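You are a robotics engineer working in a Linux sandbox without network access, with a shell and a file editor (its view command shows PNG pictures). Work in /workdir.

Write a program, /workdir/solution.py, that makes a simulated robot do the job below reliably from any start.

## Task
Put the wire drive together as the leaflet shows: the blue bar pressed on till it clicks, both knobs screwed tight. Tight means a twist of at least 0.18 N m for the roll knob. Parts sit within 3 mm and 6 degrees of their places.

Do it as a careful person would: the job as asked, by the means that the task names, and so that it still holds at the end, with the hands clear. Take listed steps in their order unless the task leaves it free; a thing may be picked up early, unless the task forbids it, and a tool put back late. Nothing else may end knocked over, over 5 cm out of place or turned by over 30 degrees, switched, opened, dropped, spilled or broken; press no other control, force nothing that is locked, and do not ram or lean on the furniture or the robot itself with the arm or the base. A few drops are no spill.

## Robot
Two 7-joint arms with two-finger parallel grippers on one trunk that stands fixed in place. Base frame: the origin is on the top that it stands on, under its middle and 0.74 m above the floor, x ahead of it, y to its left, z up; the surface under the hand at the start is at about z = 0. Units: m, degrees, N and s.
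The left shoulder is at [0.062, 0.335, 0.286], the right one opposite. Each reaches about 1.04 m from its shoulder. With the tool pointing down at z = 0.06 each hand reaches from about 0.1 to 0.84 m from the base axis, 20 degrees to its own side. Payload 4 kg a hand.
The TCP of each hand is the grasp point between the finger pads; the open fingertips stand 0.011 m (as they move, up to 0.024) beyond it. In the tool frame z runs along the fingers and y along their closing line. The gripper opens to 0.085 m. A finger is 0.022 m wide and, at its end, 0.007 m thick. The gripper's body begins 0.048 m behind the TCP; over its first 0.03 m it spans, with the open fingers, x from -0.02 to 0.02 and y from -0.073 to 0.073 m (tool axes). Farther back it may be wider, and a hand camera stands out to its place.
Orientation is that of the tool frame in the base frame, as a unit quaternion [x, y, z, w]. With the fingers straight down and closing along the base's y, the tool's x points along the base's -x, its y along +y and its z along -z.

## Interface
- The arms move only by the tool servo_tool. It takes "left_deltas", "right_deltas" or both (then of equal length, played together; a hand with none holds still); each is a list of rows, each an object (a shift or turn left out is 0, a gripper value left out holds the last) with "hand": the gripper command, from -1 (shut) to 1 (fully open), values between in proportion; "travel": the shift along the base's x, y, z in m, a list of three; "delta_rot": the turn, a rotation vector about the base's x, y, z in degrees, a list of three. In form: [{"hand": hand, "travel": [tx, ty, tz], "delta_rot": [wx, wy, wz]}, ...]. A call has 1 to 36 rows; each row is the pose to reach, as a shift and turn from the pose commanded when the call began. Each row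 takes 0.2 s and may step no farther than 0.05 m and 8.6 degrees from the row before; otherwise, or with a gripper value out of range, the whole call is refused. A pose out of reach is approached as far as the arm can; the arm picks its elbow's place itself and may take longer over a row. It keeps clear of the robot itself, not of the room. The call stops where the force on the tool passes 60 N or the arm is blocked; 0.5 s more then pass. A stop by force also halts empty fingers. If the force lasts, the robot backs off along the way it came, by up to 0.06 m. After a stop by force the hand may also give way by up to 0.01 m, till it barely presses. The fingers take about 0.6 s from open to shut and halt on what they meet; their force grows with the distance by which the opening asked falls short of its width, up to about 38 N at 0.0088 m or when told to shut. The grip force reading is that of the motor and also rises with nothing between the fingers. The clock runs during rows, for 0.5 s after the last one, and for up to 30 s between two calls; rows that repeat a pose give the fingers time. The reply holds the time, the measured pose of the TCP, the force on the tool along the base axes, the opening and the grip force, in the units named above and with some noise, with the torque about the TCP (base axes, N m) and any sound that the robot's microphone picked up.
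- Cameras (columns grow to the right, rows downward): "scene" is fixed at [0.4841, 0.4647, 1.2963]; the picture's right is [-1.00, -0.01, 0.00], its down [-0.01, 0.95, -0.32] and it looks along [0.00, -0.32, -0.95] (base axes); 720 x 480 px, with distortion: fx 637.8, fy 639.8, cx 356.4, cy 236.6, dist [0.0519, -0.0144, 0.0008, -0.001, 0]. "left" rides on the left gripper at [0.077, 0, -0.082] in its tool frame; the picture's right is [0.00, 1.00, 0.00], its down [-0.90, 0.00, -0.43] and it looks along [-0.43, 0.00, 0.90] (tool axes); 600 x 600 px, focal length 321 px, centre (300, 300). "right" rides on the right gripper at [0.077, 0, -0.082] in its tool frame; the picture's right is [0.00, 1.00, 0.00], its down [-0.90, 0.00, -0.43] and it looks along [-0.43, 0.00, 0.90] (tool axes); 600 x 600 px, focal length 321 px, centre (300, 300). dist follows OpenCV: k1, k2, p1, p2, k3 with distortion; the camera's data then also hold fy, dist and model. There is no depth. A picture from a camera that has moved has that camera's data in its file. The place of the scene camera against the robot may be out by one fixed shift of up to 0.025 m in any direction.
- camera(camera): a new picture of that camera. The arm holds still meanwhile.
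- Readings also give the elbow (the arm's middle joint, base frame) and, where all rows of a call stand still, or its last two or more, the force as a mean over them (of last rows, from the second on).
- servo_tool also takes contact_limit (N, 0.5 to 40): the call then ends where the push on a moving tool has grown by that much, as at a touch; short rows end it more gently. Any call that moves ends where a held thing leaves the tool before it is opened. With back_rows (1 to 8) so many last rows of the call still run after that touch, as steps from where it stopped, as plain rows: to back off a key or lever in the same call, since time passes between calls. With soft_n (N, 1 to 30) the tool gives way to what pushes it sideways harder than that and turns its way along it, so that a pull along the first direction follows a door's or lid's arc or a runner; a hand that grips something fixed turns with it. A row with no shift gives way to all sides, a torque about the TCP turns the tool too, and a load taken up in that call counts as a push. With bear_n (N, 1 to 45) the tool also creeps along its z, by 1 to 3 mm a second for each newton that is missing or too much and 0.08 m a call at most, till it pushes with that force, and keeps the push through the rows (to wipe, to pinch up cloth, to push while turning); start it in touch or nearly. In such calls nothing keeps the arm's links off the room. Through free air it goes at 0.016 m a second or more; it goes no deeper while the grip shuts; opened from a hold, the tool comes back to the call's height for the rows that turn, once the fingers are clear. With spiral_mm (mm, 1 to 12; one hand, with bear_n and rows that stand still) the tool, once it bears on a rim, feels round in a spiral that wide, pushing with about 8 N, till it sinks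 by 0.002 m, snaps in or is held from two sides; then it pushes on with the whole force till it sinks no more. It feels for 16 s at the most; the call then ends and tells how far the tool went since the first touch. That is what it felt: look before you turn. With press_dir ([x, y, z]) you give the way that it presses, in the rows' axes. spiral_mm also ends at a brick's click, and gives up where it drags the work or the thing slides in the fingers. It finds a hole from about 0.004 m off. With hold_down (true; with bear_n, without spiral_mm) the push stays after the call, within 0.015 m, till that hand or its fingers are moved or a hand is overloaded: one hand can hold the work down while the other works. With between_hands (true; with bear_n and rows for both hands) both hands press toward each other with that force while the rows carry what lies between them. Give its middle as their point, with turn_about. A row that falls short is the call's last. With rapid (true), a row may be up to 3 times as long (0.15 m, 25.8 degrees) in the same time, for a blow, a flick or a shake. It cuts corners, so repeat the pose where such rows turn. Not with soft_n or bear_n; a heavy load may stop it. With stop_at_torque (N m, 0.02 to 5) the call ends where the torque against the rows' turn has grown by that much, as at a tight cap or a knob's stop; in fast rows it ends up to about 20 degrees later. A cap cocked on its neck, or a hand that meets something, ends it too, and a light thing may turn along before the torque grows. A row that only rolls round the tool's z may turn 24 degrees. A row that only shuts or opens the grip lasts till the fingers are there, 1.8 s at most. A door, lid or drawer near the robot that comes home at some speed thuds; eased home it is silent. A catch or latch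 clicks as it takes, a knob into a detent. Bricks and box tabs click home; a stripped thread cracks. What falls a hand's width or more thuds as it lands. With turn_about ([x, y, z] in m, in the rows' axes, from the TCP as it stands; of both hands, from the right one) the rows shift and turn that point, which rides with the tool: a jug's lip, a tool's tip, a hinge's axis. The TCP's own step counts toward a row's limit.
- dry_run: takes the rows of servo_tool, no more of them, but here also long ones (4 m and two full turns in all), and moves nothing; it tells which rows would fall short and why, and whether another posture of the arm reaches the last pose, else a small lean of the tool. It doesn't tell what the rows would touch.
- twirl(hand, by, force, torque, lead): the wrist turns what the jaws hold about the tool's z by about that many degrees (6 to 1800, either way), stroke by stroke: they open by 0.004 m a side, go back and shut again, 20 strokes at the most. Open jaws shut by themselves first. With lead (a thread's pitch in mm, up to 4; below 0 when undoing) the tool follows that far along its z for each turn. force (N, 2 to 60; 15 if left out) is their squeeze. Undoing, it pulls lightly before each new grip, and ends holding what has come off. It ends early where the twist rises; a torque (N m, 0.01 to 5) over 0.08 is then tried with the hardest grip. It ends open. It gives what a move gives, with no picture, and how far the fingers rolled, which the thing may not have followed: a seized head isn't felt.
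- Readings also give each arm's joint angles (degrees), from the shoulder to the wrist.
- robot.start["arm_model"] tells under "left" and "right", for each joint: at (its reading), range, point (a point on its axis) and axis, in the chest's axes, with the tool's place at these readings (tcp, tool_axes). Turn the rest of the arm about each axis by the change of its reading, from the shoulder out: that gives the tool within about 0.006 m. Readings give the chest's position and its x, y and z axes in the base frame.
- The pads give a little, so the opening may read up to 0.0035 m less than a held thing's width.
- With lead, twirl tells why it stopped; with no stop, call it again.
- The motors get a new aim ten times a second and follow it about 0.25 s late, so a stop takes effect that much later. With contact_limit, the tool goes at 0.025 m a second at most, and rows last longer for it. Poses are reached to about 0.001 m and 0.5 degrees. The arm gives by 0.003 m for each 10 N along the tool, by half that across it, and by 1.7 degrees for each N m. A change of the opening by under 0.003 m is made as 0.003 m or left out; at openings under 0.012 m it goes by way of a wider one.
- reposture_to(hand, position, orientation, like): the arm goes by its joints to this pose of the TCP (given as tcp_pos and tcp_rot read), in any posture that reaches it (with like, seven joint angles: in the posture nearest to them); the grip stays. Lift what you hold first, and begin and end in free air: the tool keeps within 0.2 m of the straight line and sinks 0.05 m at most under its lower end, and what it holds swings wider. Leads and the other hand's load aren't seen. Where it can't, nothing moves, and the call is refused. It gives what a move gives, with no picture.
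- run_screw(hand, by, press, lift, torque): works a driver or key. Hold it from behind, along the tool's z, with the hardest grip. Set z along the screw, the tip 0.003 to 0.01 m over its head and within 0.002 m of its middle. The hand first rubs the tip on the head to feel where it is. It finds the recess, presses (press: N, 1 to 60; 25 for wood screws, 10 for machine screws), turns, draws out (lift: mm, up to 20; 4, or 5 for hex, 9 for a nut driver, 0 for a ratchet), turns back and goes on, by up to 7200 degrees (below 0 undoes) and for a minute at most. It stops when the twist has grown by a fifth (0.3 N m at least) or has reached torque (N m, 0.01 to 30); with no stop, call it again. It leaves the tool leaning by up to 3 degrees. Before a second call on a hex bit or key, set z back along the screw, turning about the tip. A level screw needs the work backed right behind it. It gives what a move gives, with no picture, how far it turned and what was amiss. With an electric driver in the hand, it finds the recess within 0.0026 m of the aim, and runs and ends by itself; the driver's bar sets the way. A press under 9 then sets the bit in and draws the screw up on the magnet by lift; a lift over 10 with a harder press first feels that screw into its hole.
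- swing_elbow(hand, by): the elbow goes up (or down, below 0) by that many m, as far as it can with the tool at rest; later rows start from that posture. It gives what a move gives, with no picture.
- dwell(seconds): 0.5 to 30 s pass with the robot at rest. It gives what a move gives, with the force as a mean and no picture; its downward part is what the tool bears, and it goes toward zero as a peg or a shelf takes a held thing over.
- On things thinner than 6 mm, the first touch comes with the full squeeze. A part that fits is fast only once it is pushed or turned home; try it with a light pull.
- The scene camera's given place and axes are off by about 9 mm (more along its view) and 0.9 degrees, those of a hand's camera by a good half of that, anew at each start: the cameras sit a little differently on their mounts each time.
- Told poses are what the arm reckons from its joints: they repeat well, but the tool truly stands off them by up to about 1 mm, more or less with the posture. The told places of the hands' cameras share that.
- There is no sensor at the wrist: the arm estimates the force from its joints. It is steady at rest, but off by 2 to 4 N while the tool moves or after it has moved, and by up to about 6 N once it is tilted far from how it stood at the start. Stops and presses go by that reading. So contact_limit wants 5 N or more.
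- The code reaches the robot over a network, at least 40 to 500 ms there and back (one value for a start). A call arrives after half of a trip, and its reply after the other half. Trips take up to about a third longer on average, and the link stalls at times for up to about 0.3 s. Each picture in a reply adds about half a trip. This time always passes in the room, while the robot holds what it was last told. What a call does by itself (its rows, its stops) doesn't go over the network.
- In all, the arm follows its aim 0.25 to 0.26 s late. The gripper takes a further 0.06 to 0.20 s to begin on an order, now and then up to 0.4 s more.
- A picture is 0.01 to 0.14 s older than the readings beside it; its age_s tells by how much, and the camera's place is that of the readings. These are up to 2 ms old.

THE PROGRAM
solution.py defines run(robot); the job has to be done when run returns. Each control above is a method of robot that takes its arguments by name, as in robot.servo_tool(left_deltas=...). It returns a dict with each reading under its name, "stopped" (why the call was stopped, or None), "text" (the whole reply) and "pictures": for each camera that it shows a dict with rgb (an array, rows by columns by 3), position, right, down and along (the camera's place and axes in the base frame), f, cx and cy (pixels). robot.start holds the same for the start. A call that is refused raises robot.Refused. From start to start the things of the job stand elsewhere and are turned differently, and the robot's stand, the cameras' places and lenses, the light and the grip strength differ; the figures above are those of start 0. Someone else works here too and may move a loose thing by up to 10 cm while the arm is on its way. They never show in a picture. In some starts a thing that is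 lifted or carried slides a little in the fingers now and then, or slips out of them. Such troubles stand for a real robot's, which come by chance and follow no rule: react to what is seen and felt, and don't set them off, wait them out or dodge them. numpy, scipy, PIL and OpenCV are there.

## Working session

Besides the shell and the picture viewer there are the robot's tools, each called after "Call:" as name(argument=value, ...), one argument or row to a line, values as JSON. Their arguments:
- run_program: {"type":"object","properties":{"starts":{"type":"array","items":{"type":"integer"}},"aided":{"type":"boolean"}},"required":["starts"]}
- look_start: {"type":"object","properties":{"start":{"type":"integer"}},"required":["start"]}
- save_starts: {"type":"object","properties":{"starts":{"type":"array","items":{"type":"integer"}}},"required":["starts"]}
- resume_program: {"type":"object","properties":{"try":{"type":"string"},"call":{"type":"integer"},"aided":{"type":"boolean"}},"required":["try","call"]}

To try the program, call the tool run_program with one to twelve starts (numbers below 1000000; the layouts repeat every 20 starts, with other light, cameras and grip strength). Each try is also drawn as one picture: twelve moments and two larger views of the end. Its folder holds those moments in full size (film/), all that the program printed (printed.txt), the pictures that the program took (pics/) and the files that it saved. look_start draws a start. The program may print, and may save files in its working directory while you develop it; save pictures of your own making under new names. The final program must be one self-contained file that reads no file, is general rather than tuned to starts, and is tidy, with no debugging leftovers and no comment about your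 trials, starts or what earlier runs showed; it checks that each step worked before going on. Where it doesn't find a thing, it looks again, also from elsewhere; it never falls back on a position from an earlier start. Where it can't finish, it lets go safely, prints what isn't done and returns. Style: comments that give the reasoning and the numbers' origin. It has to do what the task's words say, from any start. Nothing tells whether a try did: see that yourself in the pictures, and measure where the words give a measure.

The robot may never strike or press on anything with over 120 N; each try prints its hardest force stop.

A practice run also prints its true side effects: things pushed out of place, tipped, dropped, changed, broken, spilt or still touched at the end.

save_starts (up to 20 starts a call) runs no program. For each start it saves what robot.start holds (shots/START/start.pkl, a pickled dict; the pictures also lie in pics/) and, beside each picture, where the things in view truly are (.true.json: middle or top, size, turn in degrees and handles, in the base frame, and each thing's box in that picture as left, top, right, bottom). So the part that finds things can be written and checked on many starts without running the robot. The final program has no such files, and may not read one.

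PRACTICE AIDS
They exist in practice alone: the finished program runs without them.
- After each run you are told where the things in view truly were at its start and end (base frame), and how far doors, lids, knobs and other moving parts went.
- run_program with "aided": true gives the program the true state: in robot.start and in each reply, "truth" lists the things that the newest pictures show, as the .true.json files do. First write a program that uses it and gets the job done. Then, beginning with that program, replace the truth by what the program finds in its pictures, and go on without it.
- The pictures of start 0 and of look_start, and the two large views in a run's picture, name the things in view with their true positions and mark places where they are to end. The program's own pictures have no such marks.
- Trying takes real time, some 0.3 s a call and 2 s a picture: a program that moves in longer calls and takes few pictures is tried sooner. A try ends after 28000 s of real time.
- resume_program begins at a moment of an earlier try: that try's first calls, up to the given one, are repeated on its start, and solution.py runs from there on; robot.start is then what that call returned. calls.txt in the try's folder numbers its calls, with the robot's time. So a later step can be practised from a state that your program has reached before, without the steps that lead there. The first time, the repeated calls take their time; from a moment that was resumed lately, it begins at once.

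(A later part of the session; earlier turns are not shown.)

View /workdir/pics/s4.png

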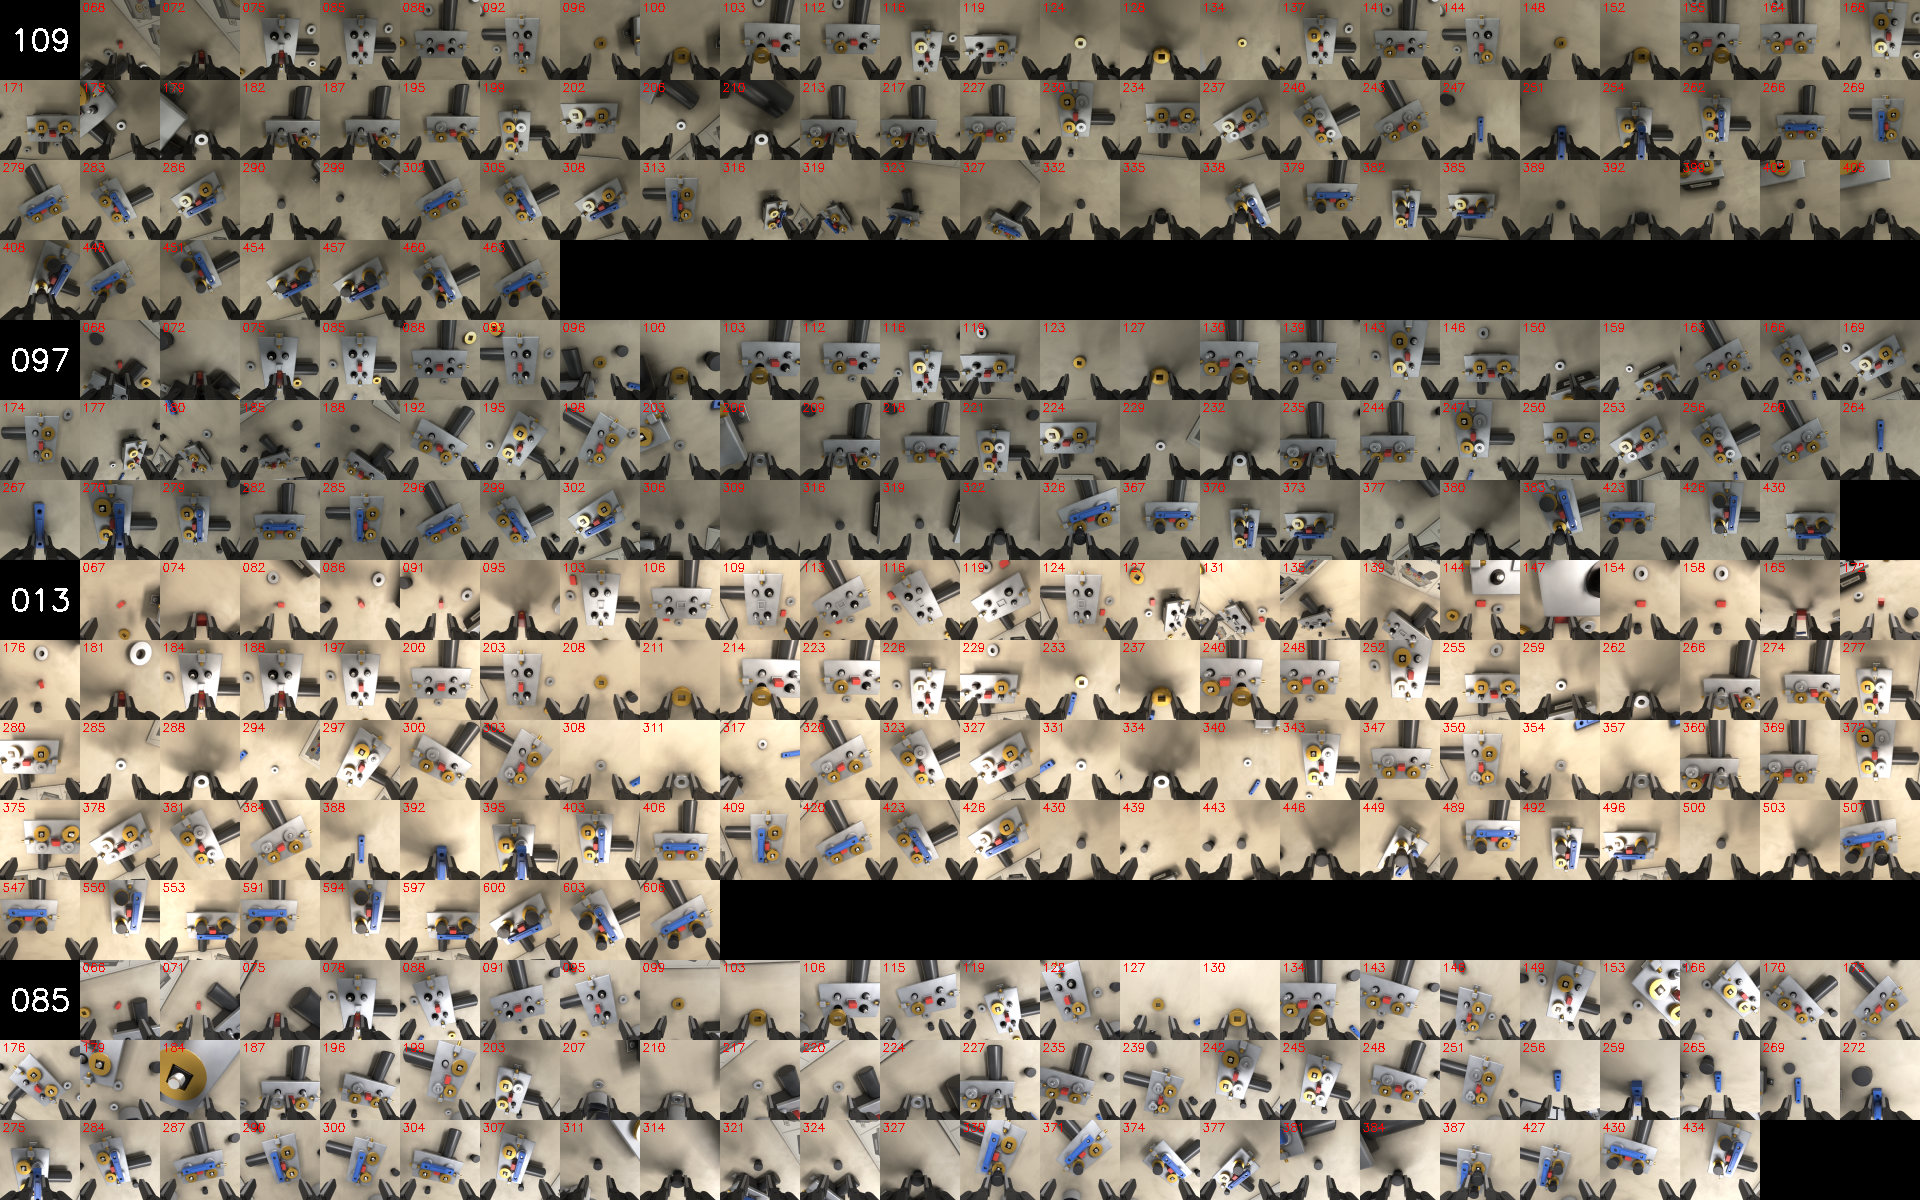

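View /workdir/pics/s5.png

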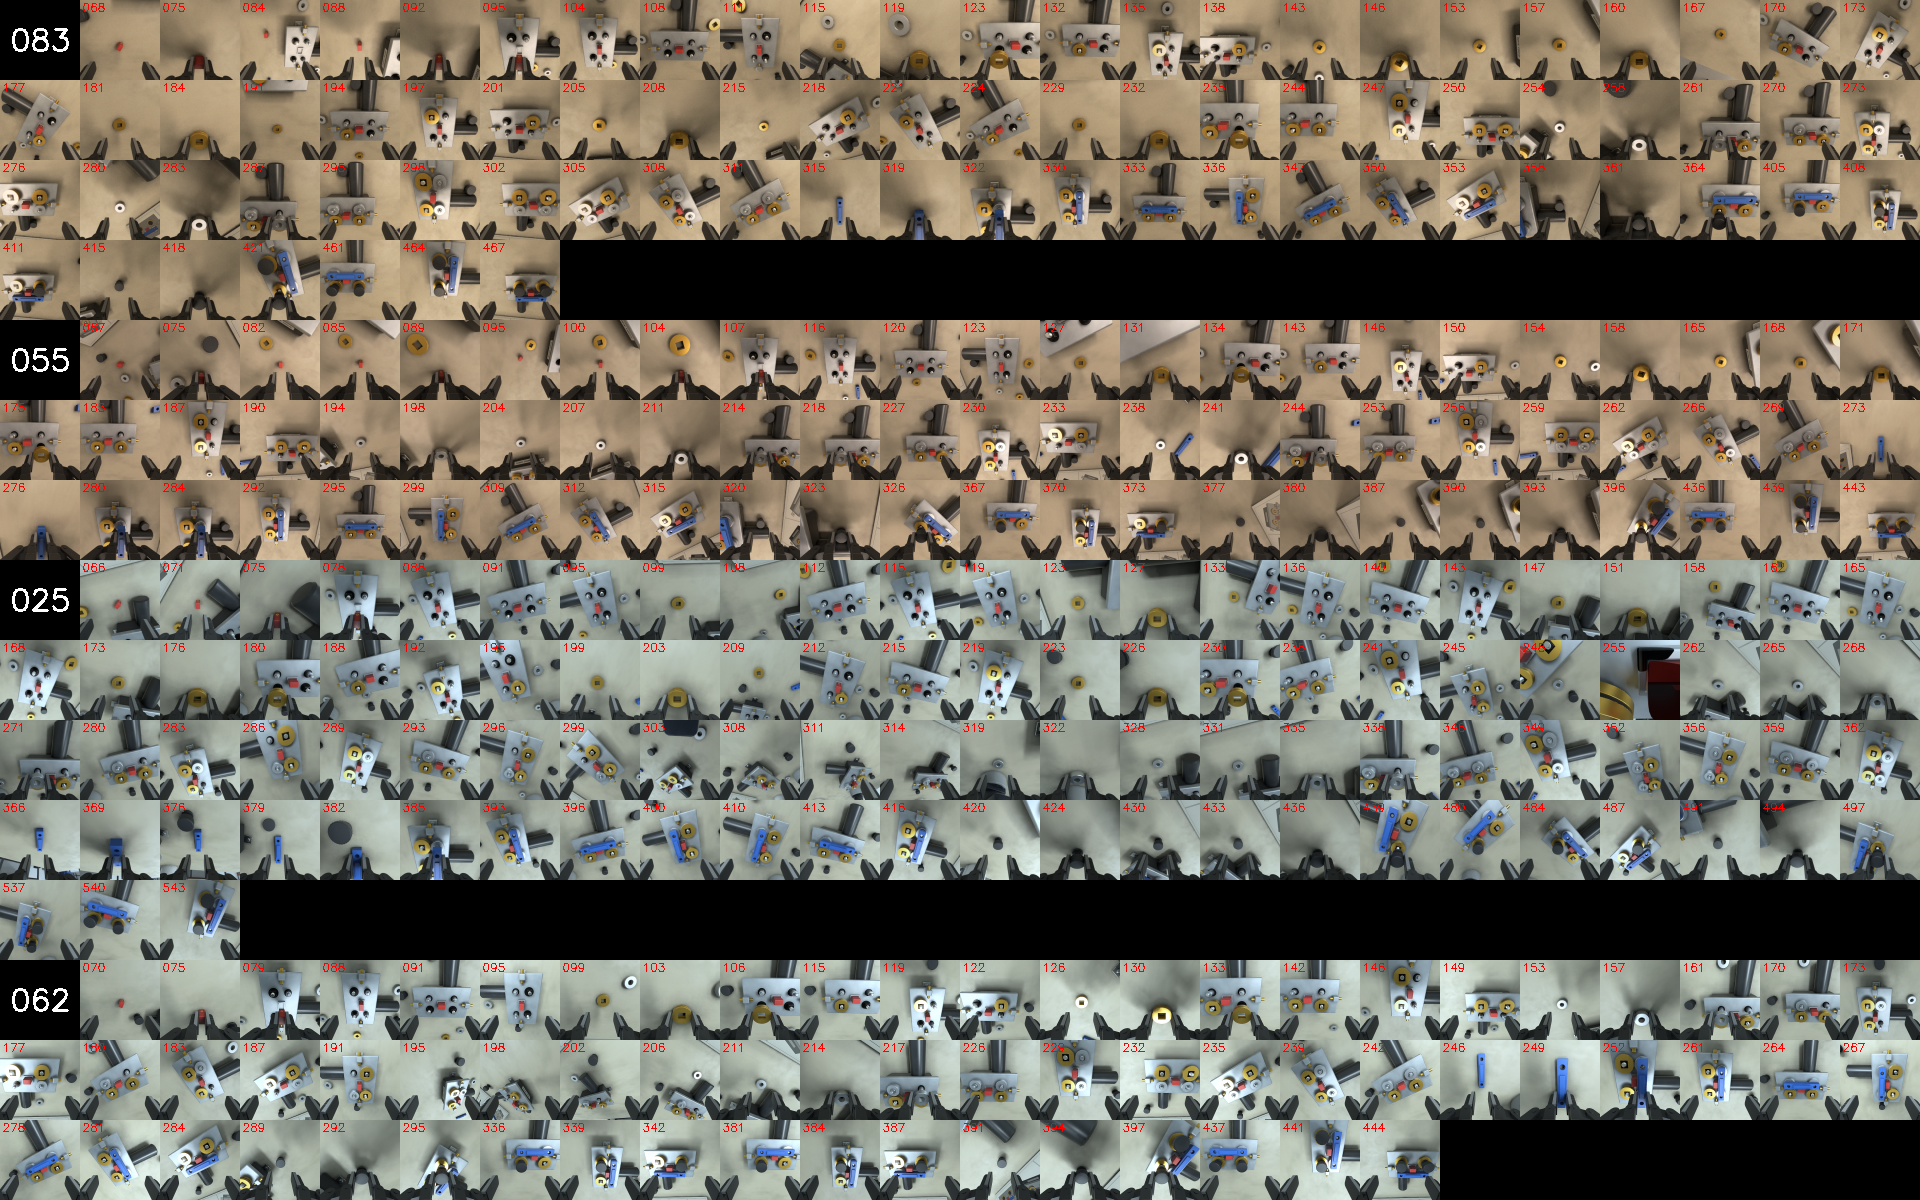

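View /workdir/pics/s6.png

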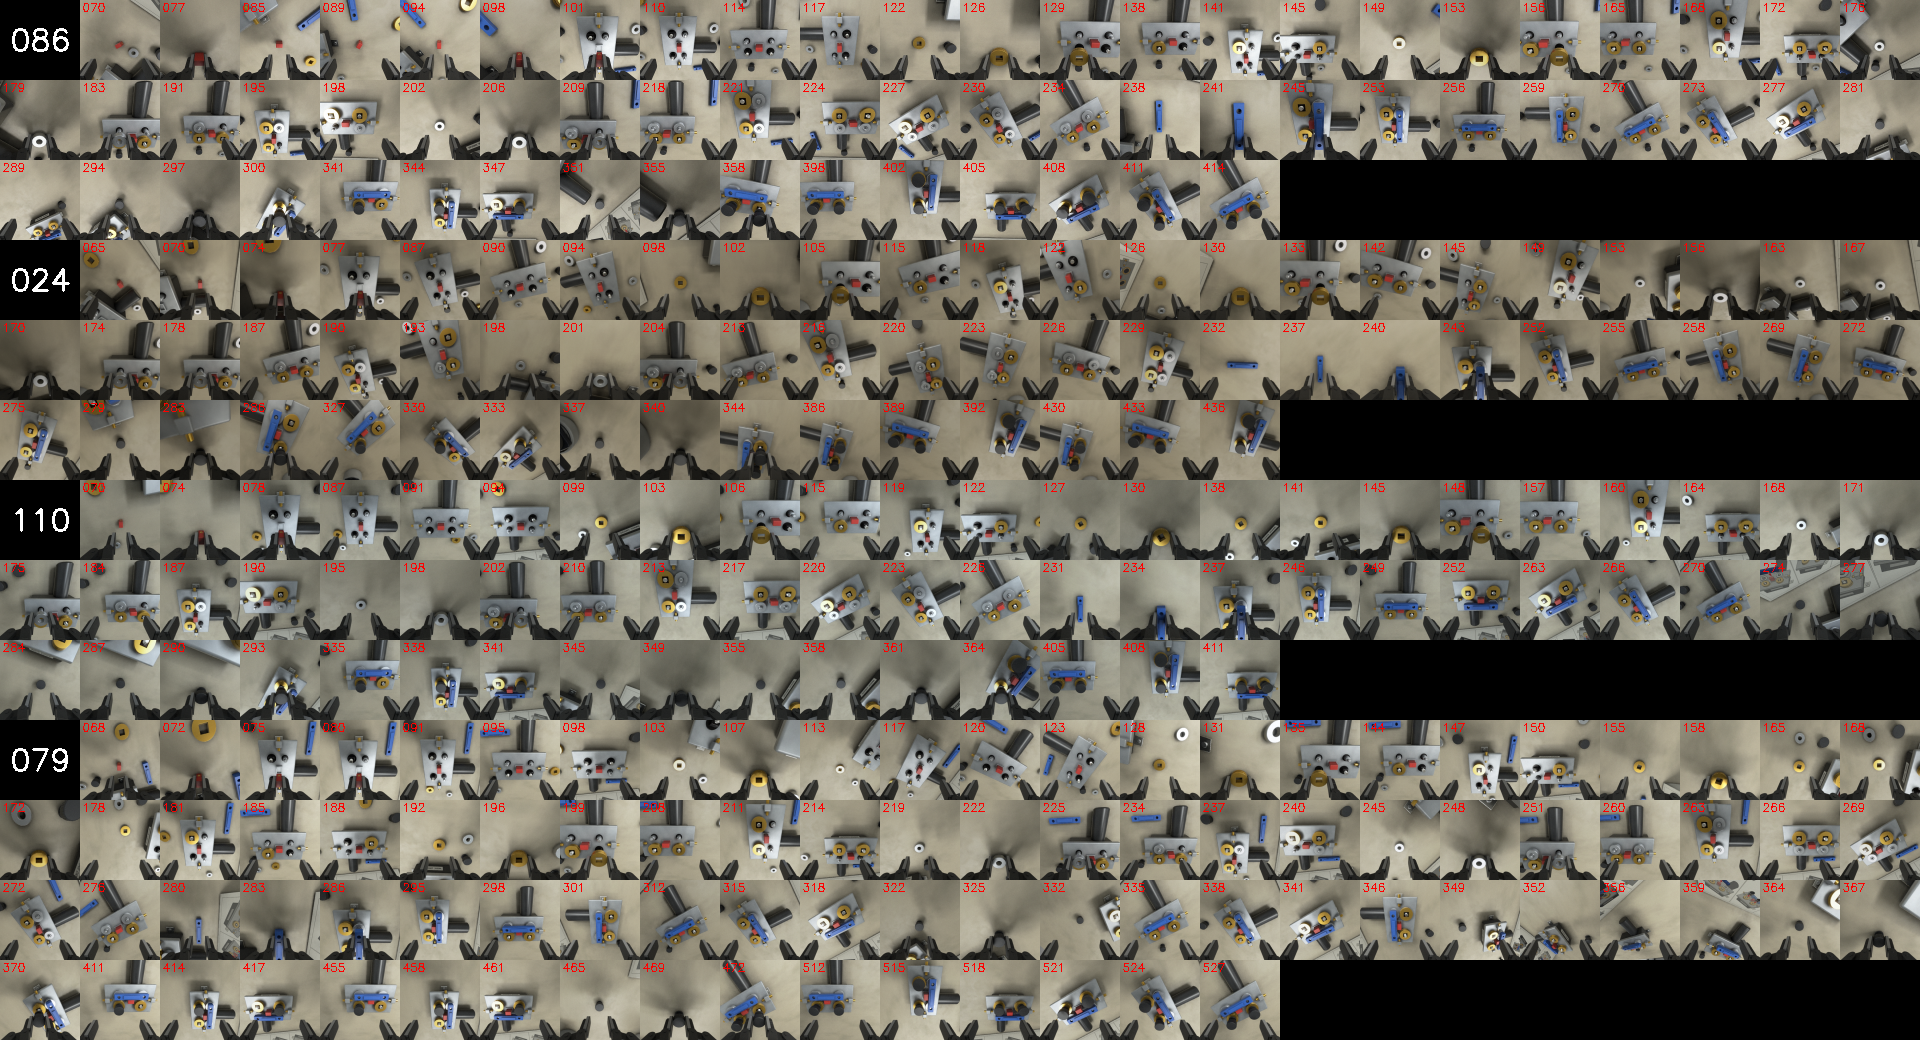

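```bash
cd /workdir; wc -l src/*; sed -n 1,420p src/e_job.py
```

```text
   393 src/a_geometry.py
   634 src/b_vision.py
   152 src/c_arm.py
   391 src/d_plan.py
   523 src/e_job.py
  2093 total


# ---------------------------------------------------------------------------- the job

PITCH = 1.25   # of the studs' M8 thread
KNOB_WIDTH = KNOB.pinches[0].width
TIGHT = 0.18   # N m, as the task asks
ALOFT = 390.0  # at this height the fingers pass 100 mm over the leaflet


class Job:
    def __init__(self, robot):
        self.arms = [Arm(robot, side) for side in ('left', 'right')]
        self.arm, self.bench, self.planner, self.load = self.arms[0], None, None, None
        self.bare = []  # close pictures of the housing before anything was put on it
        self.vain_searches = 0
        self.is_guide_in_doubt = False

    def do(self):
        self.set_up()
        for kind in KINDS:
            self.is_guide_in_doubt |= kind is BAR  # the last chance to get at it
            for seat in kind.seats:
                self.install(kind, self.bench.housing @ seat)
        self.mind_guide()

    def wanted(self, kind):
        """How many parts of a kind are still to be fitted."""
        return len(kind.seats) - sum(part.kind is kind for part in (self.bench.fitted if self.bench else []))

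    # -- getting to know the table

    def set_up(self):
        """Find the leaflet and the housing, choose the working hand, and calibrate its camera."""
        views, leaflet, length = self.survey()
        self.arm, spare = sorted(self.arms, key=lambda arm: apply(inv(leaflet), arm.shoulder)[1])
        # The spare hand swings out round its shoulder, which leaves its wrist's roll as it is.
        swing = turn(z=20 * spare.outward - spare.heading(spare.pose))
        spare.move(shift(*spare.shoulder) @ swing @ shift(*-spare.shoulder) @ spare.pose, step=45)
        for _ in range(3):
            for guess in find_housing(views, leaflet_solids(leaflet, length)):
                self.bench = Bench(guess, leaflet, length)
                self.planner = Planner(self.arm, self.bench)
                close_ups, housing = self.calibrate_on(guess)
                if housing is not None:
                    self.take_stock([view for view in views if view.arm is self.arm], close_ups, housing)
                    return
            views += self.circle(apply(leaflet, np.array([0, -200, 0])), [300] * 3)
        raise Unfinished('the housing was not found')

    def calibrate_on(self, guess):
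        """Calibrate the camera where the housing may be; the pictures that show it, and its pose or None."""
        # Errors of the camera's seat show between views from different sides and heights.
        views = self.circle(apply(guess, 60 * UP), (220, 90, 90, 90, 90, 220))
        if len(views) > 2:
            self.arm.offset = told_offset(views)
            fits = [(view, *housing_in(view, guess)) for view in views]
            views = [view for view, _, borne_out in fits if borne_out > 0.55]
            if len(views) > 2:
                mount, housing, supports = calibrate(views, [pose for view, pose, _ in fits if view in views])
                if np.median(supports) > 0.7:
                    self.arm.mount = mount
                    return views, housing
        return [], None

    def take_stock(self, overviews, close_ups, housing):
        """Settle where housing and leaflet stand, look at the housing's flanks, and note the loose parts."""
        self.bench.place(housing, trace_leaflet(overviews + close_ups, self.bench.leaflet), LEAFLET_LENGTH)
        flanks = [view for corner in ((80, 60), (-80, 60), (-80, -90), (80, -90))
                  for view in self.picture_from(self.planner.flank_views(*corner))]
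        self.bare = [view for view in close_ups if view.tool[2, 3] < 200] + flanks
        for view in overviews + close_ups + flanks:
            self.bench.update(view)

    def survey(self):
        """Pictures from both hands, and the leaflet's pose and length."""
        views = []
        for arm in self.arms:
            arm.move(shift(*arm.pose[:2, 3], ALOFT) @ DOWN, step=45)
            arm.grip(FULLY_OPEN)
        for arm in self.arms:  # with the elbow up, an arm moves as the planner expects
            arm.move(shift(500, 170 * arm.outward, ALOFT) @ DOWN, step=45)
            arm.reposture()
        for stops in ([(580, 170), (440, 170), (300, 170)], [(360, 240), (500, 130), (230, 130)]):
            for arm in self.arms:
                for x, y in stops:
                    arm.move(shift(x, y * arm.outward, ALOFT) @ DOWN, step=45)
                    views.append(arm.look())
            leaflet = find_leaflet(views)
            if leaflet:
                return views, *leaflet
        raise Unfinished('the leaflet was not found, so the arm cannot keep clear of it')

    def circle(self, point, distances):
        """Pictures of a point from these heights over it, from sides as different as can be."""
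        def sameness(tool):
            return -round(min([90] + [angle_between(tool[:3, 0], view.tool[:3, 0]) for view in views
                                      if apart(tool, view.tool) < 20]) / 30)

        views = []
        for distance in distances:
            views += self.picture_from(self.planner.vantages(point, [distance], rank=sameness))
        return views

    # -- moving about

    def travel(self, goal, *onward):
        """Go to a pose by a clear route from which the arm can go onward; tells whether there was one."""
        if self.arm.is_flipped and not self.load:
            aloft = itertools.chain(self.planner.vantages(np.array([500, 170 * self.arm.outward, 0]), [ALOFT]),
                                    [shift(z=ALOFT - self.arm.pose[2, 3]) @ self.arm.pose])
            if any(self.take_route(tool) for tool in aloft):
                self.arm.reposture()
        return self.take_route(goal, onward)

    def take_route(self, goal, onward=()):
        for route in itertools.islice(self.planner.routes(goal, self.load), 6):
            if self.arm.can_follow(going_on(route, onward)):
                if not self.arm.follow(route, 30 if self.load else 45):
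                    self.check_load()
                    raise Setback('the arm was stopped on its way')
                return True
        return False

    def go(self, goal):
        if not self.travel(goal):
            raise Setback('there is no clear way')

    def rise(self, distance):
        self.arm.move(shift(z=distance) @ self.arm.pose, step=15)

    def picture_from(self, tools):
        """One picture from the first of these poses that the arm can get to, or none."""
        if not any(self.travel(tool) for tool in itertools.islice(tools, 6)):
            return []
        self.arm.grip(FULLY_OPEN)  # shut fingers would hide what the hand points at
        return [self.arm.look()]

    def look_at(self, part, distance):
        """The loose parts in a new picture of a part's place; none if it cannot be looked at."""
        tools = self.planner.vantages(part.pose[:3, 3], [distance, distance + 50], (0, 20, 40),
                                      lambda tool: -round(5 * self.planner.sight(tool, part)))
        return [seen for view in self.picture_from(tools) for seen in self.bench.update(view)]

    # -- taking a part

    def known(self, kind):
        return [part for part in self.bench.loose if part.kind is kind]

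    def search_housing(self, kind):
        """Unless all loose parts of a kind have been seen well, look for one that fell on the housing."""
        if sum(part.trust > 0.6 for part in self.known(kind)) >= self.wanted(kind):
            return
        self.bench.add_perched(kind, self.bench.housing, [(view, changes(before, view)) for before in self.bare
                                                          for view in self.picture_from([before.tool])])

    def search_beside(self, kind, other):
        """Look from all sides for a part that leans on another loose one."""
        views = self.circle(other.pose[:3, 3], [110] * 4)
        self.bench.add_perched(kind, shift(*other.pose[:2, 3]),
                               [(view, Tints(view, self.bench.fixtures()).free) for view in views])

    def find(self, kind, seat, holds):
        """The part of that kind to take next; searches the table if none is known."""
        self.bench.begin_search()
        while not self.known(kind) and len(self.bench.unseen):
            places = self.bench.unseen
            place = min(places, key=lambda at: norm(at - self.arm.pose[:3, 3]) + 2 * norm(at - seat[:3, 3]))
            self.bench.unseen = places[norm(places - place, axis=1) > 60]
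            self.look_at(kind.standing_at(place), 200 - 40 * self.vain_searches)
        for other in list(self.bench.loose):
            if not self.known(kind):
                self.search_beside(kind, other)
        if not self.known(kind):
            self.vain_searches += 1
            raise (Setback if self.vain_searches < 3 else Unfinished)(f'no {kind.name} was found')
        known = sorted(self.known(kind), key=lambda part: (not part.is_perched, apart(part.pose, seat)))
        return next((part for part in known[:-1] if part.is_perched or self.planner.grasp(part, holds)), known[-1])

    def confirm(self, part, seen):
        """The part as a close picture has just shown it; someone may have moved it."""
        if part in self.bench.loose and part not in seen:
            self.bench.loose.remove(part)
        same = [new for new in seen if new.kind is part.kind and apart(new.pose, part.pose) < 120]
        if not same:
            self.planner.tried.append(self.arm.pose)
            for other in [other for other in self.bench.loose if apart(other.pose, part.pose) < 60][:1]:
                self.search_beside(part.kind, other)
            raise Setback(f'the {part.kind.name} is not where it was')
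        return min(same, key=lambda new: apart(new.pose, part.pose))

    def approach(self, part, holds):
        """Bring the open hand over a part, planning anew on what it sees; the grasp is None if there is no room."""
        looks = int(part.is_perched)  # such a part has just been seen from all sides
        for _ in range(8):
            grasp = self.planner.grasp(part, holds)
            stand_off = grasp and grasp.tool @ shift(z=-STAND_OFF)
            # Two grasps that are about as good could take turns without end, so three looks must do.
            is_in_view = grasp and not part.is_perched and looks < 3 and self.planner.sight(stand_off, part) > 0.8
            if not looks and not is_in_view:
                part, looks = self.confirm(part, self.look_at(part, 90)), 1
                continue
            if grasp is None:
                return part, None
            self.arm.grip(grasp.width + grasp.gap)
            left = inv(self.arm.pose) @ stand_off
            if looks and norm(left[:3, 3]) < 15 and norm(turn_of(left)) < 25:
                return part, grasp
            if not self.travel(stand_off, grasp.tool):
                self.planner.tried.append(grasp.tool)
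            elif is_in_view:
                part, looks = self.confirm(part, self.bench.update(self.arm.look())), looks + 1
            else:
                return part, grasp
        raise Setback(f'no way to take the {part.kind.name} was found')

    def take(self, part, grasp):
        """Close the fingers on a part, measure how it sits in them, and lift it off the table."""
        kind = part.kind
        self.arm.move(grasp.tool @ shift(z=-55), grasp.tool, step=5, contact_limit=10)
        # The arm gives by 3 mm for 10 N, so falling short tells of a lighter touch, too.
        arrived = not self.arm.reply['stopped'] and apart(self.arm.pose, grasp.tool) < 2.2
        self.bench.loose.remove(part)
        self.planner.tried.append(grasp.tool)
        if arrived:
            self.arm.grip(0)
        if not arrived or not self.grips(grasp.width):
            self.arm.grip(grasp.width + grasp.gap)
            self.arm.move(grasp.tool @ shift(z=-STAND_OFF), step=15)
            raise Setback(f'the fingers missed the {kind.name}')
        # The pads centre the part and may turn it, but one on the table still stands on it.
        view = self.load_view(kind)
        centred = view.tool @ shift(y=-(inv(view.tool) @ part.pose)[1, 3]) @ inv(view.tool) @ part.pose
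        if part.is_perched:
            pose, borne_out = fit_pose([view], kind, centred, (2, 1, 1, 1, 4, 1), axes=view.tool)
        else:
            spread = (2, 2, 0.2, 0, 0, 4 if kind is DRIVE and part.is_upright() else 0.5)
            pose, borne_out = fit_pose([view], kind, squared_up(view, kind, centred), spread)
        self.load = Load(kind, inv(view.tool) @ pose, self.arm.opening, borne_out)

    def sweep(self, part):
        """Slide a part out of a tight place with the shut fingertips, and see where it has got to."""
        self.arm.grip(0)
        for tool, way, is_on_top in itertools.islice(self.planner.sweeps(part), 6):
            if self.travel(tool @ shift(z=-STAND_OFF), tool, shift(*way) @ tool):
                break
        else:
            raise Setback(f'there is no room to grip or slide the {part.kind.name}')
        self.planner.tried.append(tool)
        self.bench.loose.remove(part)
        self.arm.move(tool @ shift(z=-50), tool, step=4, contact_limit=6)
        if is_on_top:
            self.arm.move(self.arm.pose, shift(*way) @ self.arm.pose, step=4, bear_n=6, press_dir=[0, 0, -1])
        elif apart(self.arm.pose, tool) < 6:
            self.arm.move(shift(*way) @ self.arm.pose, step=4, contact_limit=10)
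        self.arm.move(self.arm.pose @ shift(z=-STAND_OFF), step=15)
        self.look_at(Part(part.kind, shift(*way) @ part.pose), 120)
        self.search_housing(part.kind)

    def load_view(self, kind):
        """A picture of what is held. The camera looks between the fingers, so they count as out of the way."""
        view = self.arm.look()
        view.opening = FULLY_OPEN
        if kind in (GUIDE, BAR):  # their strong colours tell their edges from the grey ones of pads and housing
            view.rgb = 2 * view.rgb - 1.7 * view.rgb.mean(2, keepdims=True)
        return view

    def grips(self, width):
        """The pads give, so the opening may read up to 3.5 mm less than the part is wide."""
        return -4 < self.arm.opening - width < 2

    def check_load(self):
        if self.load and (not self.grips(self.load.width) or 'left the' in str(self.arm.reply['stopped'])):
            name, self.load = self.load.kind.name, None
            raise Setback(f'the {name} slipped out')

    def measure_load(self):
        """Check that the part is still in the fingers, and find how far it has slid there."""
        self.check_load()
        kind, view = self.load.kind, self.load_view(self.load.kind)
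        others = [solid for part in self.bench.fitted for solid in part.solids()]
        expected, pivot, fits = view.tool @ self.load.pose, view.tool @ shift(*self.load.pose[:3, 3]), []
        # Between flat pads a part can only slide along them and turn about their closing line. Its
        # weight draws it straight down, so any other move must be borne out clearly better.
        for doubt, slides in ((0, [(0, z, 0) for z in np.arange(-1, 10, 0.5)]),
                              (0.2, itertools.product(range(-6, 7), range(-8, 9), range(-16, 17, 4)))):
            slid = best_pose([view], kind, [pivot @ shift(x, 0, z) @ turn(y=pitch) @ inv(pivot) @ expected
                                            for x, z, pitch in slides], others)
            pose, borne_out = fit_pose([view], kind, slid, (0.5, 0.5, 1, 0.5, 1, 0.5), others, view.tool)
            fits.append((borne_out - doubt, pose))
        borne_out, pose = max(fits, key=lambda fit: fit[0])
        if borne_out < 0.5 * self.load.support:
            raise Setback(f'the {kind.name} sits awry in the fingers')
        self.load = self.load._replace(pose=inv(view.tool) @ pose)

    def let_go(self, gap):
        self.arm.grip(self.load.width + gap)
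        self.load = None

    def set_down(self, holds=None):
        """Put the load on a free spot of the table or, if the arm gets to none, right where it is."""
        places = itertools.chain(*(itertools.islice(self.planner.resting_places(self.load, wish), 12)
                                   for wish in (holds, None)))
        try:
            any(self.travel(shift(z=45) @ tool, tool, tool @ shift(z=-STAND_OFF)) for tool in places)
        except Setback:
            if not self.load:
                raise
        self.check_load()
        tool = self.load.kind.resting(self.arm.pose @ self.load.pose) @ inv(self.load.pose)
        self.arm.move(shift(z=-1) @ tool, step=3, contact_limit=6)
        self.check_load()
        self.bench.loose.append(released(self.load, tool))
        self.let_go(PICK_GAP)
        self.arm.move(self.arm.pose @ shift(z=-STAND_OFF), step=15)
        self.bench.update(self.arm.look())

    # -- putting a part in its place

    def home(self, seat, near):
        """The tool's pose that has the load on its seat, by the least turn from a given pose."""
        period, twist = self.load.kind.period, yaw_of(inv(seat) @ near @ self.load.pose)
        return seat @ turn(z=period * round(twist / period) if period else twist) @ inv(self.load.pose)

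    def insert(self, seat, home):
        """Carry the load over its seat and lower it; if it catches, feel for the way in."""
        kind = self.load.kind
        # It hovers so high that it clears the pins even if it has slid down in the fingers.
        hover = shift(z=PIN_TOP + 12 - (seat[2, 3] - kind.height / 2))
        self.go(hover @ self.home(seat, home))
        for attempt in range(3):
            self.measure_load()
            home = self.home(seat, home)
            if lean_of(home) > 12 or clearance(home, self.load.width, NARROW_GAP, self.bench.obstacles()) < 0.3:
                raise Setback(f'the {kind.name} has slid too far in the fingers')
            self.arm.move(shift(z=-3) @ hover @ home, shift(z=kind.entry + 3) @ home, step=3, contact_limit=8)
            self.check_load()
            self.arm.move(shift(z=kind.drop) @ home, step=2, contact_limit=8)
            # Once it is half way in it is caught, and finds the rest better without the fingers.
            caught = home[2, 3] + max((kind.entry + kind.drop) / 2, kind.drop + 2)
            if attempt and self.arm.pose[2, 3] > caught:
                self.arm.bear(8, spiral_mm=3)
            self.check_load()
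            if self.arm.pose[2, 3] < caught:
                return
            self.arm.move(hover @ home, step=8)
        raise Setback(f'the {kind.name} does not go into its place')

    def bring(self, kind, seat):
        """Fetch a part, by way of better spots if need be, to its seat; tells whether it needs no more."""
        for _ in range(8):
            if kind not in (GUIDE, KNOB) and not any(part.is_perched for part in self.bench.loose):
                self.mind_guide()
            holds = self.planner.holds(kind, seat)
            if not holds:
                raise Unfinished(f'there is no room for the fingers at the place of the {kind.name}')
            part, grasp = self.approach(self.find(kind, seat, holds), holds)
            if grasp is None:
                self.sweep(part)
                continue
            self.take(part, grasp)
            if grasp.home is None:
                self.set_down(holds)
                continue
            self.insert(seat, grasp.home)
            if kind is KNOB:
                self.load = None
                return self.run_down(seat)
            self.let_go(NARROW_GAP)
            self.rise(50)
            return kind is not BAR
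        raise Setback(f'the {kind.name} could not be stood within reach')

    def upright_tool(self, point):
        """The tool pointing down at a point, in its present yaw."""
        return pose_of(np.r_[point, 0, 0, self.arm.stance()[5]])

    def height_over(self, kind, seat):
        """How far over its seat the part stands; None if it is not there or sits awry.

        One picture cannot tell a millimetre of height from the part's play, so three are taken.
        """
        views = self.circle(seat[:3, 3], [70] * 3)
        if not views:
            raise Setback(f'the place of the {kind.name} cannot be looked at')
        others = [solid for part in self.bench.fitted if part.pose is not seat for solid in part.solids()]
        others += placed(HOUSING.solids, self.bench.housing, -0.5)
        pose = best_pose(views, kind, [shift(z=z) @ seat for z in np.arange(-1, kind.entry + 3, 0.5)], others)
        pose, borne_out = fit_pose(views, kind, pose, (0.7, 0.7, 3, 2, 2, 3), others)
        off = inv(seat) @ pose
        if borne_out < 0.68 or norm(off[:2, 3]) > 2 or angle_between(off[:3, 2], UP) > 5:
            return None
        return off[2, 3]

    def press(self, kind, seat, height):
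        """Press a part's top with the fingertips, the bar ever harder; tells whether it clicked."""
        opening = 14 if kind in (DRIVE, PRESSURE) else 0  # astride the stud or pin
        self.arm.grip(opening)
        tool = self.upright_tool(seat[:3, 3] + (kind.height / 2 + fingertip(opening)) * UP)
        self.go(shift(z=height + 12) @ tool)
        clicks = self.arm.clicks
        self.arm.move(tool, step=2, contact_limit=6)
        for force in (30, 38, 45) if kind is BAR else (10,):  # push fits take up to 30 N
            if self.arm.clicks == clicks:
                self.arm.bear(force)
        self.arm.move(shift(z=40) @ tool, step=15)
        return self.arm.clicks > clicks

    def screw(self, seat, height):
        """Take hold of a knob that stands on its stud, and run it down; tells whether it is tight."""
        self.arm.grip(KNOB_WIDTH + PICK_GAP)
        tool = self.upright_tool(seat[:3, 3] + (height + KNOB.tips + fingertip(KNOB_WIDTH)) * UP)
        self.go(shift(z=25) @ tool)
        if not self.arm.move(tool, step=4, contact_limit=8):
            raise Setback('the fingers met something beside the knob')
        return self.run_down(seat)

    def run_down(self, seat):
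        """Twirl the knob till the twist rises, then tighten it; tells whether it is tight."""
        home = seat[2, 3] + KNOB.tips + fingertip(KNOB_WIDTH)
```

```bash
cd /workdir; sed -n 420,523p src/e_job.py; cat src/c_arm.py
```

```text
        home = seat[2, 3] + KNOB.tips + fingertip(KNOB_WIDTH)
        tight = False
        for _ in range(5):  # a call ends after a minute, some 2.5 of the 6 turns
            # The fingertips circle over the bar, so they follow no more than a turn past home.
            turns = (self.arm.pose[2, 3] - home) / PITCH + 1
            if turns < 0.3:
                break
            self.arm.twirl(by=float(min(360 * turns, 1800)), force=15, torque=0.25, lead=PITCH)
            if self.arm.reply['stopped']:
                tight = 'twist' in self.arm.reply['stopped'] and self.tighten(np.r_[seat[:2, 3], home + 0.5])
                break
        self.rise(50)
        return tight

    def tighten(self, point):
        """Turn the knob on with the hardest grip till the pads slip on it; tells whether it is tight.

        They slip at about 0.3 N m, which does the thread no harm. One reading of the torque is
        good to 0.1 N m only, so many are averaged, and set against those with open fingers.
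        """
        def twists(count):
            readings = []
            for _ in range(count):
                self.arm.move(self.arm.pose @ turn(z=6), stop_at_torque=0.7)
                readings.append(self.arm.twist)
            return readings

        start = np.r_[point, 0, 0, self.arm.heading(self.arm.pose) + 180 + 75]
        self.arm.follow([self.arm.stance(), np.r_[point + 3 * UP, start[3:]], start], 3)
        idle = twists(9)
        self.arm.grip(0)
        gripping = twists(15)[3:]
        self.arm.grip(KNOB_WIDTH + PICK_GAP)
        return np.mean(gripping) - np.mean(idle) > TIGHT

    def install(self, kind, seat, height=None):
        """Bring one part to its seat and fasten it, going on each time from what pictures show.

        `height` is given for a part that already stands in its place, so far over its seat.
        """
        fast, presses, trouble = kind not in (BAR, KNOB), 0, 'it does not stay in its place'
        for attempt in itertools.count():
            if fast and height is not None and height < 1.5:
                break
            if attempt == 15:
                raise Unfinished(f'the {kind.name} could not be fitted: {trouble}')
            try:
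                if height is None or presses == 2:  # what two presses do not seat is taken off again
                    if attempt or not self.known(kind):
                        self.search_housing(kind)
                    presses = 0
                    fast = self.bring(kind, seat)
                elif kind is KNOB:
                    fast = self.screw(seat, max(height, 0))
                else:
                    presses += 1
                    fast = self.press(kind, seat, height) or fast
                height = self.height_over(kind, seat)
            except Setback as setback:
                self.is_guide_in_doubt |= kind is not GUIDE
                height, trouble = self.recover(kind, seat), setback
        self.bench.fitted.append(Part(kind, seat))
        self.planner.tried.clear()

    def mind_guide(self):
        """The guide only stands in a shallow socket, so after a mishap it is checked and put right."""
        if self.is_guide_in_doubt:
            guide = next(part for part in self.bench.fitted if part.kind is GUIDE)
            height = self.height_over(GUIDE, guide.pose)
            self.is_guide_in_doubt = False
            self.bench.fitted.remove(guide)
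            self.install(GUIDE, guide.pose, height)

    def recover(self, kind, seat):
        """Get clear, put down what is held, and see where things are; returns the part's height over its seat."""
        where = self.arm.pose[:3, 3]
        with contextlib.suppress(Setback):
            if self.arm.pose[2, 3] < 130 and norm(where[:2] - self.bench.housing[:2, 3]) < 80:
                self.rise(50)
            if self.load:
                self.set_down()
            elif norm(where[:2] - seat[:2, 3]) < 40:
                return self.height_over(kind, seat)
            else:
                self.look_at(kind.standing_at(where), 150)
        return None

    def withdraw(self):
        """Put down whatever is still held, and lift the hand clear."""
        with contextlib.suppress(Setback):
            if self.load:
                self.set_down()
        with contextlib.suppress(Setback):
            if self.planner:
                self.travel(self.upright_tool(np.r_[self.arm.pose[:2, 3], 250]))


def run(robot):
    job = Job(robot)
    try:
        job.do()
    except (Unfinished, Setback) as reason:
        print(f'Stopped: {reason}. Not done:', ', '.join(kind.name for kind in KINDS if job.wanted(kind)))
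    job.withdraw()


# ---------------------------------------------------------------------------- the arms

UPPER_ARM, FOREARM, WRIST_TO_TCP = 421.0, 314.0, 309.5  # from the robot's arm model
MOST_ROLL = 150  # the last joint turns 175 either way; the elbow's own swing takes up the rest


def pose_of(stance):
    """The tool's pose for a stance: its position, its lean about x and y, and its yaw."""
    return shift(*stance[:3]) @ turn(*stance[3:5]) @ turn(z=stance[5]) @ DOWN


def stance_of(pose, near_yaw=0.0):
    lean = unit(np.cross(-UP, pose[:3, 2])) * angle_between(-UP, pose[:3, 2])
    yaw = yaw_of(turn(*-lean) @ pose @ DOWN)
    return np.r_[pose[:3, 3], lean[:2], yaw + 360 * round((near_yaw - yaw) / 360)]


def going_on(stances, poses):
    """The stances, followed by those of poses that differ by less than half a turn."""
    for pose in poses:
        stances = [*stances, stance_of(pose, stances[-1][5])]
    return stances


def between(stances, step, swing=7.0):
    """Poses along straight legs through the stances, no more than a step and a swing apart."""
    poses = []
    for start, end in zip(stances, stances[1:]):
        way = end - start
        count = int(np.ceil(max(norm(way[:3]) / step, norm(way[3:]) / swing)))
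        poses += [pose_of(start + way * (done + 1) / count) for done in range(count)]
    return poses


class Arm:
    def __init__(self, robot, side):
        self.robot, self.side = robot, side
        self.outward = 1 if side == 'left' else -1
        self.shoulder = np.array([60.0, 335.0 * self.outward, 286.0])
        self.offset = self.mount = np.eye(4)  # they correct the camera's told place, in the base's and its own axes
        self.clicks = 0  # how many it has heard
        self.read(robot.start)

    def read(self, reply):
        self.reply = reply
        self.pose = shift(*np.array(reply[f'{self.side}_tcp_pos']) * 1000)
        self.pose[:3, :3] = Rotation.from_quat(reply[f'{self.side}_tcp_rot']).as_matrix()
        self.opening = reply[f'{self.side}_grip_width'] * 1000
        _, lift, _, _, _, bend, roll = reply[f'{self.side}_joint angles']
        self.roll = -self.outward * roll
        # Shoulder and wrist can each flip to the far side of straight, where their neighbours run out of travel.
        self.is_flipped = lift < -12 or bend < 0
        self.twist = reply[f'{self.side}_torque'][2]
        self.clicks += len(re.findall('heard:.*(snap|click)', reply.get('text', '')))

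    def ask(self, control, **arguments):
        try:
            return getattr(self.robot, control)(**arguments)
        except self.robot.Refused as refusal:
            raise Setback(f'the robot refused: {refusal}') from refusal

    def look(self):
        return View(self.ask('camera', camera=self.side)['pictures'][self.side], self)

    def to_wrist(self, pose):
        return pose[:3, 3] - WRIST_TO_TCP * pose[:3, 2] - self.shoulder

    def heading(self, pose):
        way = self.to_wrist(pose)
        return np.degrees(np.arctan2(way[1], way[0]))

    def roll_at(self, pose):
        """The wrist's roll with the elbow up, 0 with the camera away from the shoulder.

        It is infinite where the arm would be nearly stretched or folded, or its wrist nearly
        straight, at the end of its bend, or close by the other arm's shoulder.
        """
        way = self.to_wrist(pose)
        reach, beside_other, way = norm(way), np.hypot(way[0], way[1] + 2 * self.shoulder[1]), unit(way)
        if not 290 < reach < 722 or beside_other < 200:
            return np.inf
        along = (UPPER_ARM ** 2 - FOREARM ** 2 + reach ** 2) / (2 * reach)
        forearm = (reach - along) * way - np.sqrt(UPPER_ARM ** 2 - along ** 2) * unit(UP - way[2] * way)
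        if not 14 < angle_between(forearm, pose[:3, 2]) < 112:
            return np.inf
        return np.degrees(np.arctan2(forearm @ pose[:3, 1], forearm @ pose[:3, 0]))

    def reaches(self, *poses):
        return all(abs(self.roll_at(pose)) < MOST_ROLL for pose in poses)

    def stance(self, pose=None):
        """The stance of a pose, or the present one, its yaw counting whole turns as the wrist does."""
        if pose is None:
            pose, roll = self.pose, self.roll
        else:
            roll = self.roll_at(pose)
        return stance_of(pose, self.heading(pose) + 180 + np.clip(roll, -180, 180))

    def rows(self, poses):
        rows, before = [], np.zeros(3)
        for pose in poses:
            # Past half a turn the rotation vector has to grow on, not flip over.
            short = turn_of(pose @ inv(self.pose))
            before = min(short, short - 360 * unit(short), key=lambda way: norm(way - before))
            rows.append({'travel': ((pose - self.pose)[:3, 3] / 1000).tolist(), 'delta_rot': before.tolist()})
        return {f'{self.side}_deltas': rows}

    def can_follow(self, stances):
        """Ask the robot, which also knows its elbow's place and its own body."""
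        poses = between(stances, 400, 80)
        return not poses or 'every row is in reach' in self.ask('dry_run', **self.rows(poses))['text']

    def follow(self, stances, step, **options):
        """Move through the stances; tells whether the last one was reached.

        The arm ignores an error under 1 mm after a long step but not after a short one, so the
        last step is 3 mm long, and it is repeated for the arm to settle.
        """
        way = stances[-1] - stances[-2]
        if step > 3 and norm(way[:3]) > 6:
            stances = [*stances[:-1], stances[-1] - way * 3 / norm(way[:3]), stances[-1]]
        poses = between(stances, step)
        for first in range(0, len(poses), 34):
            some = poses[first:first + 34]
            self.read(self.ask('servo_tool', **self.rows(some + some[-1:] * 2), **options))
            if self.reply['stopped'] or apart(self.pose, some[-1]) > 5:
                return False
        return True

    def move(self, *poses, step=30.0, **options):
        return self.follow(going_on([self.stance()], poses), step, **options)

    def grip(self, opening):
        if abs(opening - self.opening) > 1.5:
            row = {'hand': float(np.clip(2 * opening / FULLY_OPEN - 1, -1, 1))}
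            self.read(self.ask('servo_tool', **{f'{self.side}_deltas': [row, row]}))

    def bear(self, force, **options):
        """Push straight down with a force, standing still for 1.6 s or as long as a spiral takes."""
        rows = self.rows([self.pose] * 8)
        self.read(self.ask('servo_tool', **rows, bear_n=force, press_dir=[0, 0, -1], **options))

    def reposture(self):
        """Bring the elbow up and the wrist's bend down, if the robot can, the tool ending where it is."""
        with contextlib.suppress(Setback):
            self.read(self.ask('reposture_to', hand=self.side, position=self.reply[f'{self.side}_tcp_pos'],
                               orientation=self.reply[f'{self.side}_tcp_rot'], like=[35, 25, 0, 75, 0, 90, 0]))

    def twirl(self, **options):
        self.read(self.ask('twirl', hand=self.side, **options))
```

```bash
cd /workdir; cat > /tmp/pairs.py <<'E'
import cv2,glob,numpy as np,json,sys,os
cases=[(2097,[150,159]),(2109,[290,299]),(2013,[430,439]),(2025,[99,108]),(2085,[153,166]),(2086,[281,289]),(2055,[89,95]),(2109,[128,134])]
rows=[]
for s,ns in cases:
    T=[]
    for n in ns:
        f=glob.glob(f'runs/046_start{s}/pics/{n:03d}_*.png')[0]
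        j=json.load(open(f[:-4]+'.json'))
        print(s,n,np.round(j['position'],3))
        im=cv2.resize(cv2.imread(f),(450,450),interpolation=cv2.INTER_AREA); cv2.putText(im,f'{s} {n}',(5,20),0,.7,(0,0,255),2); T.append(im)
    rows.append(np.hstack(T))
cv2.imwrite('pics/pairs.png',np.vstack([np.hstack(rows[i:i+2]) for i in range(0,8,2)]))
E
python3 /tmp/pairs.py; for s in 2097; do grep -n camera runs/046_start$s/calls.txt | sed -n 34,46p; done; ls runs/046_start2097/pics | grep png | sed -n 36,50p
```

```text
2097 150 [0.591 0.179 0.178]
2097 159 [0.598 0.175 0.237]
2109 290 [0.386 0.081 0.194]
2109 299 [0.394 0.069 0.246]
2013 430 [0.73  0.284 0.193]
2013 439 [0.727 0.286 0.246]
2025 99 [0.29  0.197 0.178]
2025 108 [0.298 0.184 0.236]
2085 153 [ 0.184 -0.022  0.177]
2085 166 [ 0.19  -0.006  0.236]
2086 281 [0.605 0.191 0.194]
2086 289 [0.604 0.191 0.246]
2055 89 [0.514 0.083 0.113]
2055 95 [0.571 0.153 0.243]
2109 128 [0.439 0.219 0.107]
2109 134 [0.463 0.207 0.236]
123:123 226.9 s camera
127:127 231.5 s camera
135:135 246.8 s camera
138:138 254.6 s camera
141:141 258.8 s camera
144:144 262.8 s camera
148:148 272.4 s camera
151:151 279.1 s camera
154:154 284.9 s camera
158:158 295.3 s camera
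161:161 298.7 s camera
164:164 330.9 s camera
167:167 334.9 s camera
143_left.png
146_left.png
150_left.png
159_left.png
163_left.png
166_left.png
169_left.png
174_left.png
177_left.png
180_left.png
185_left.png
188_left.png
192_left.png
195_left.png
198_left.png
```

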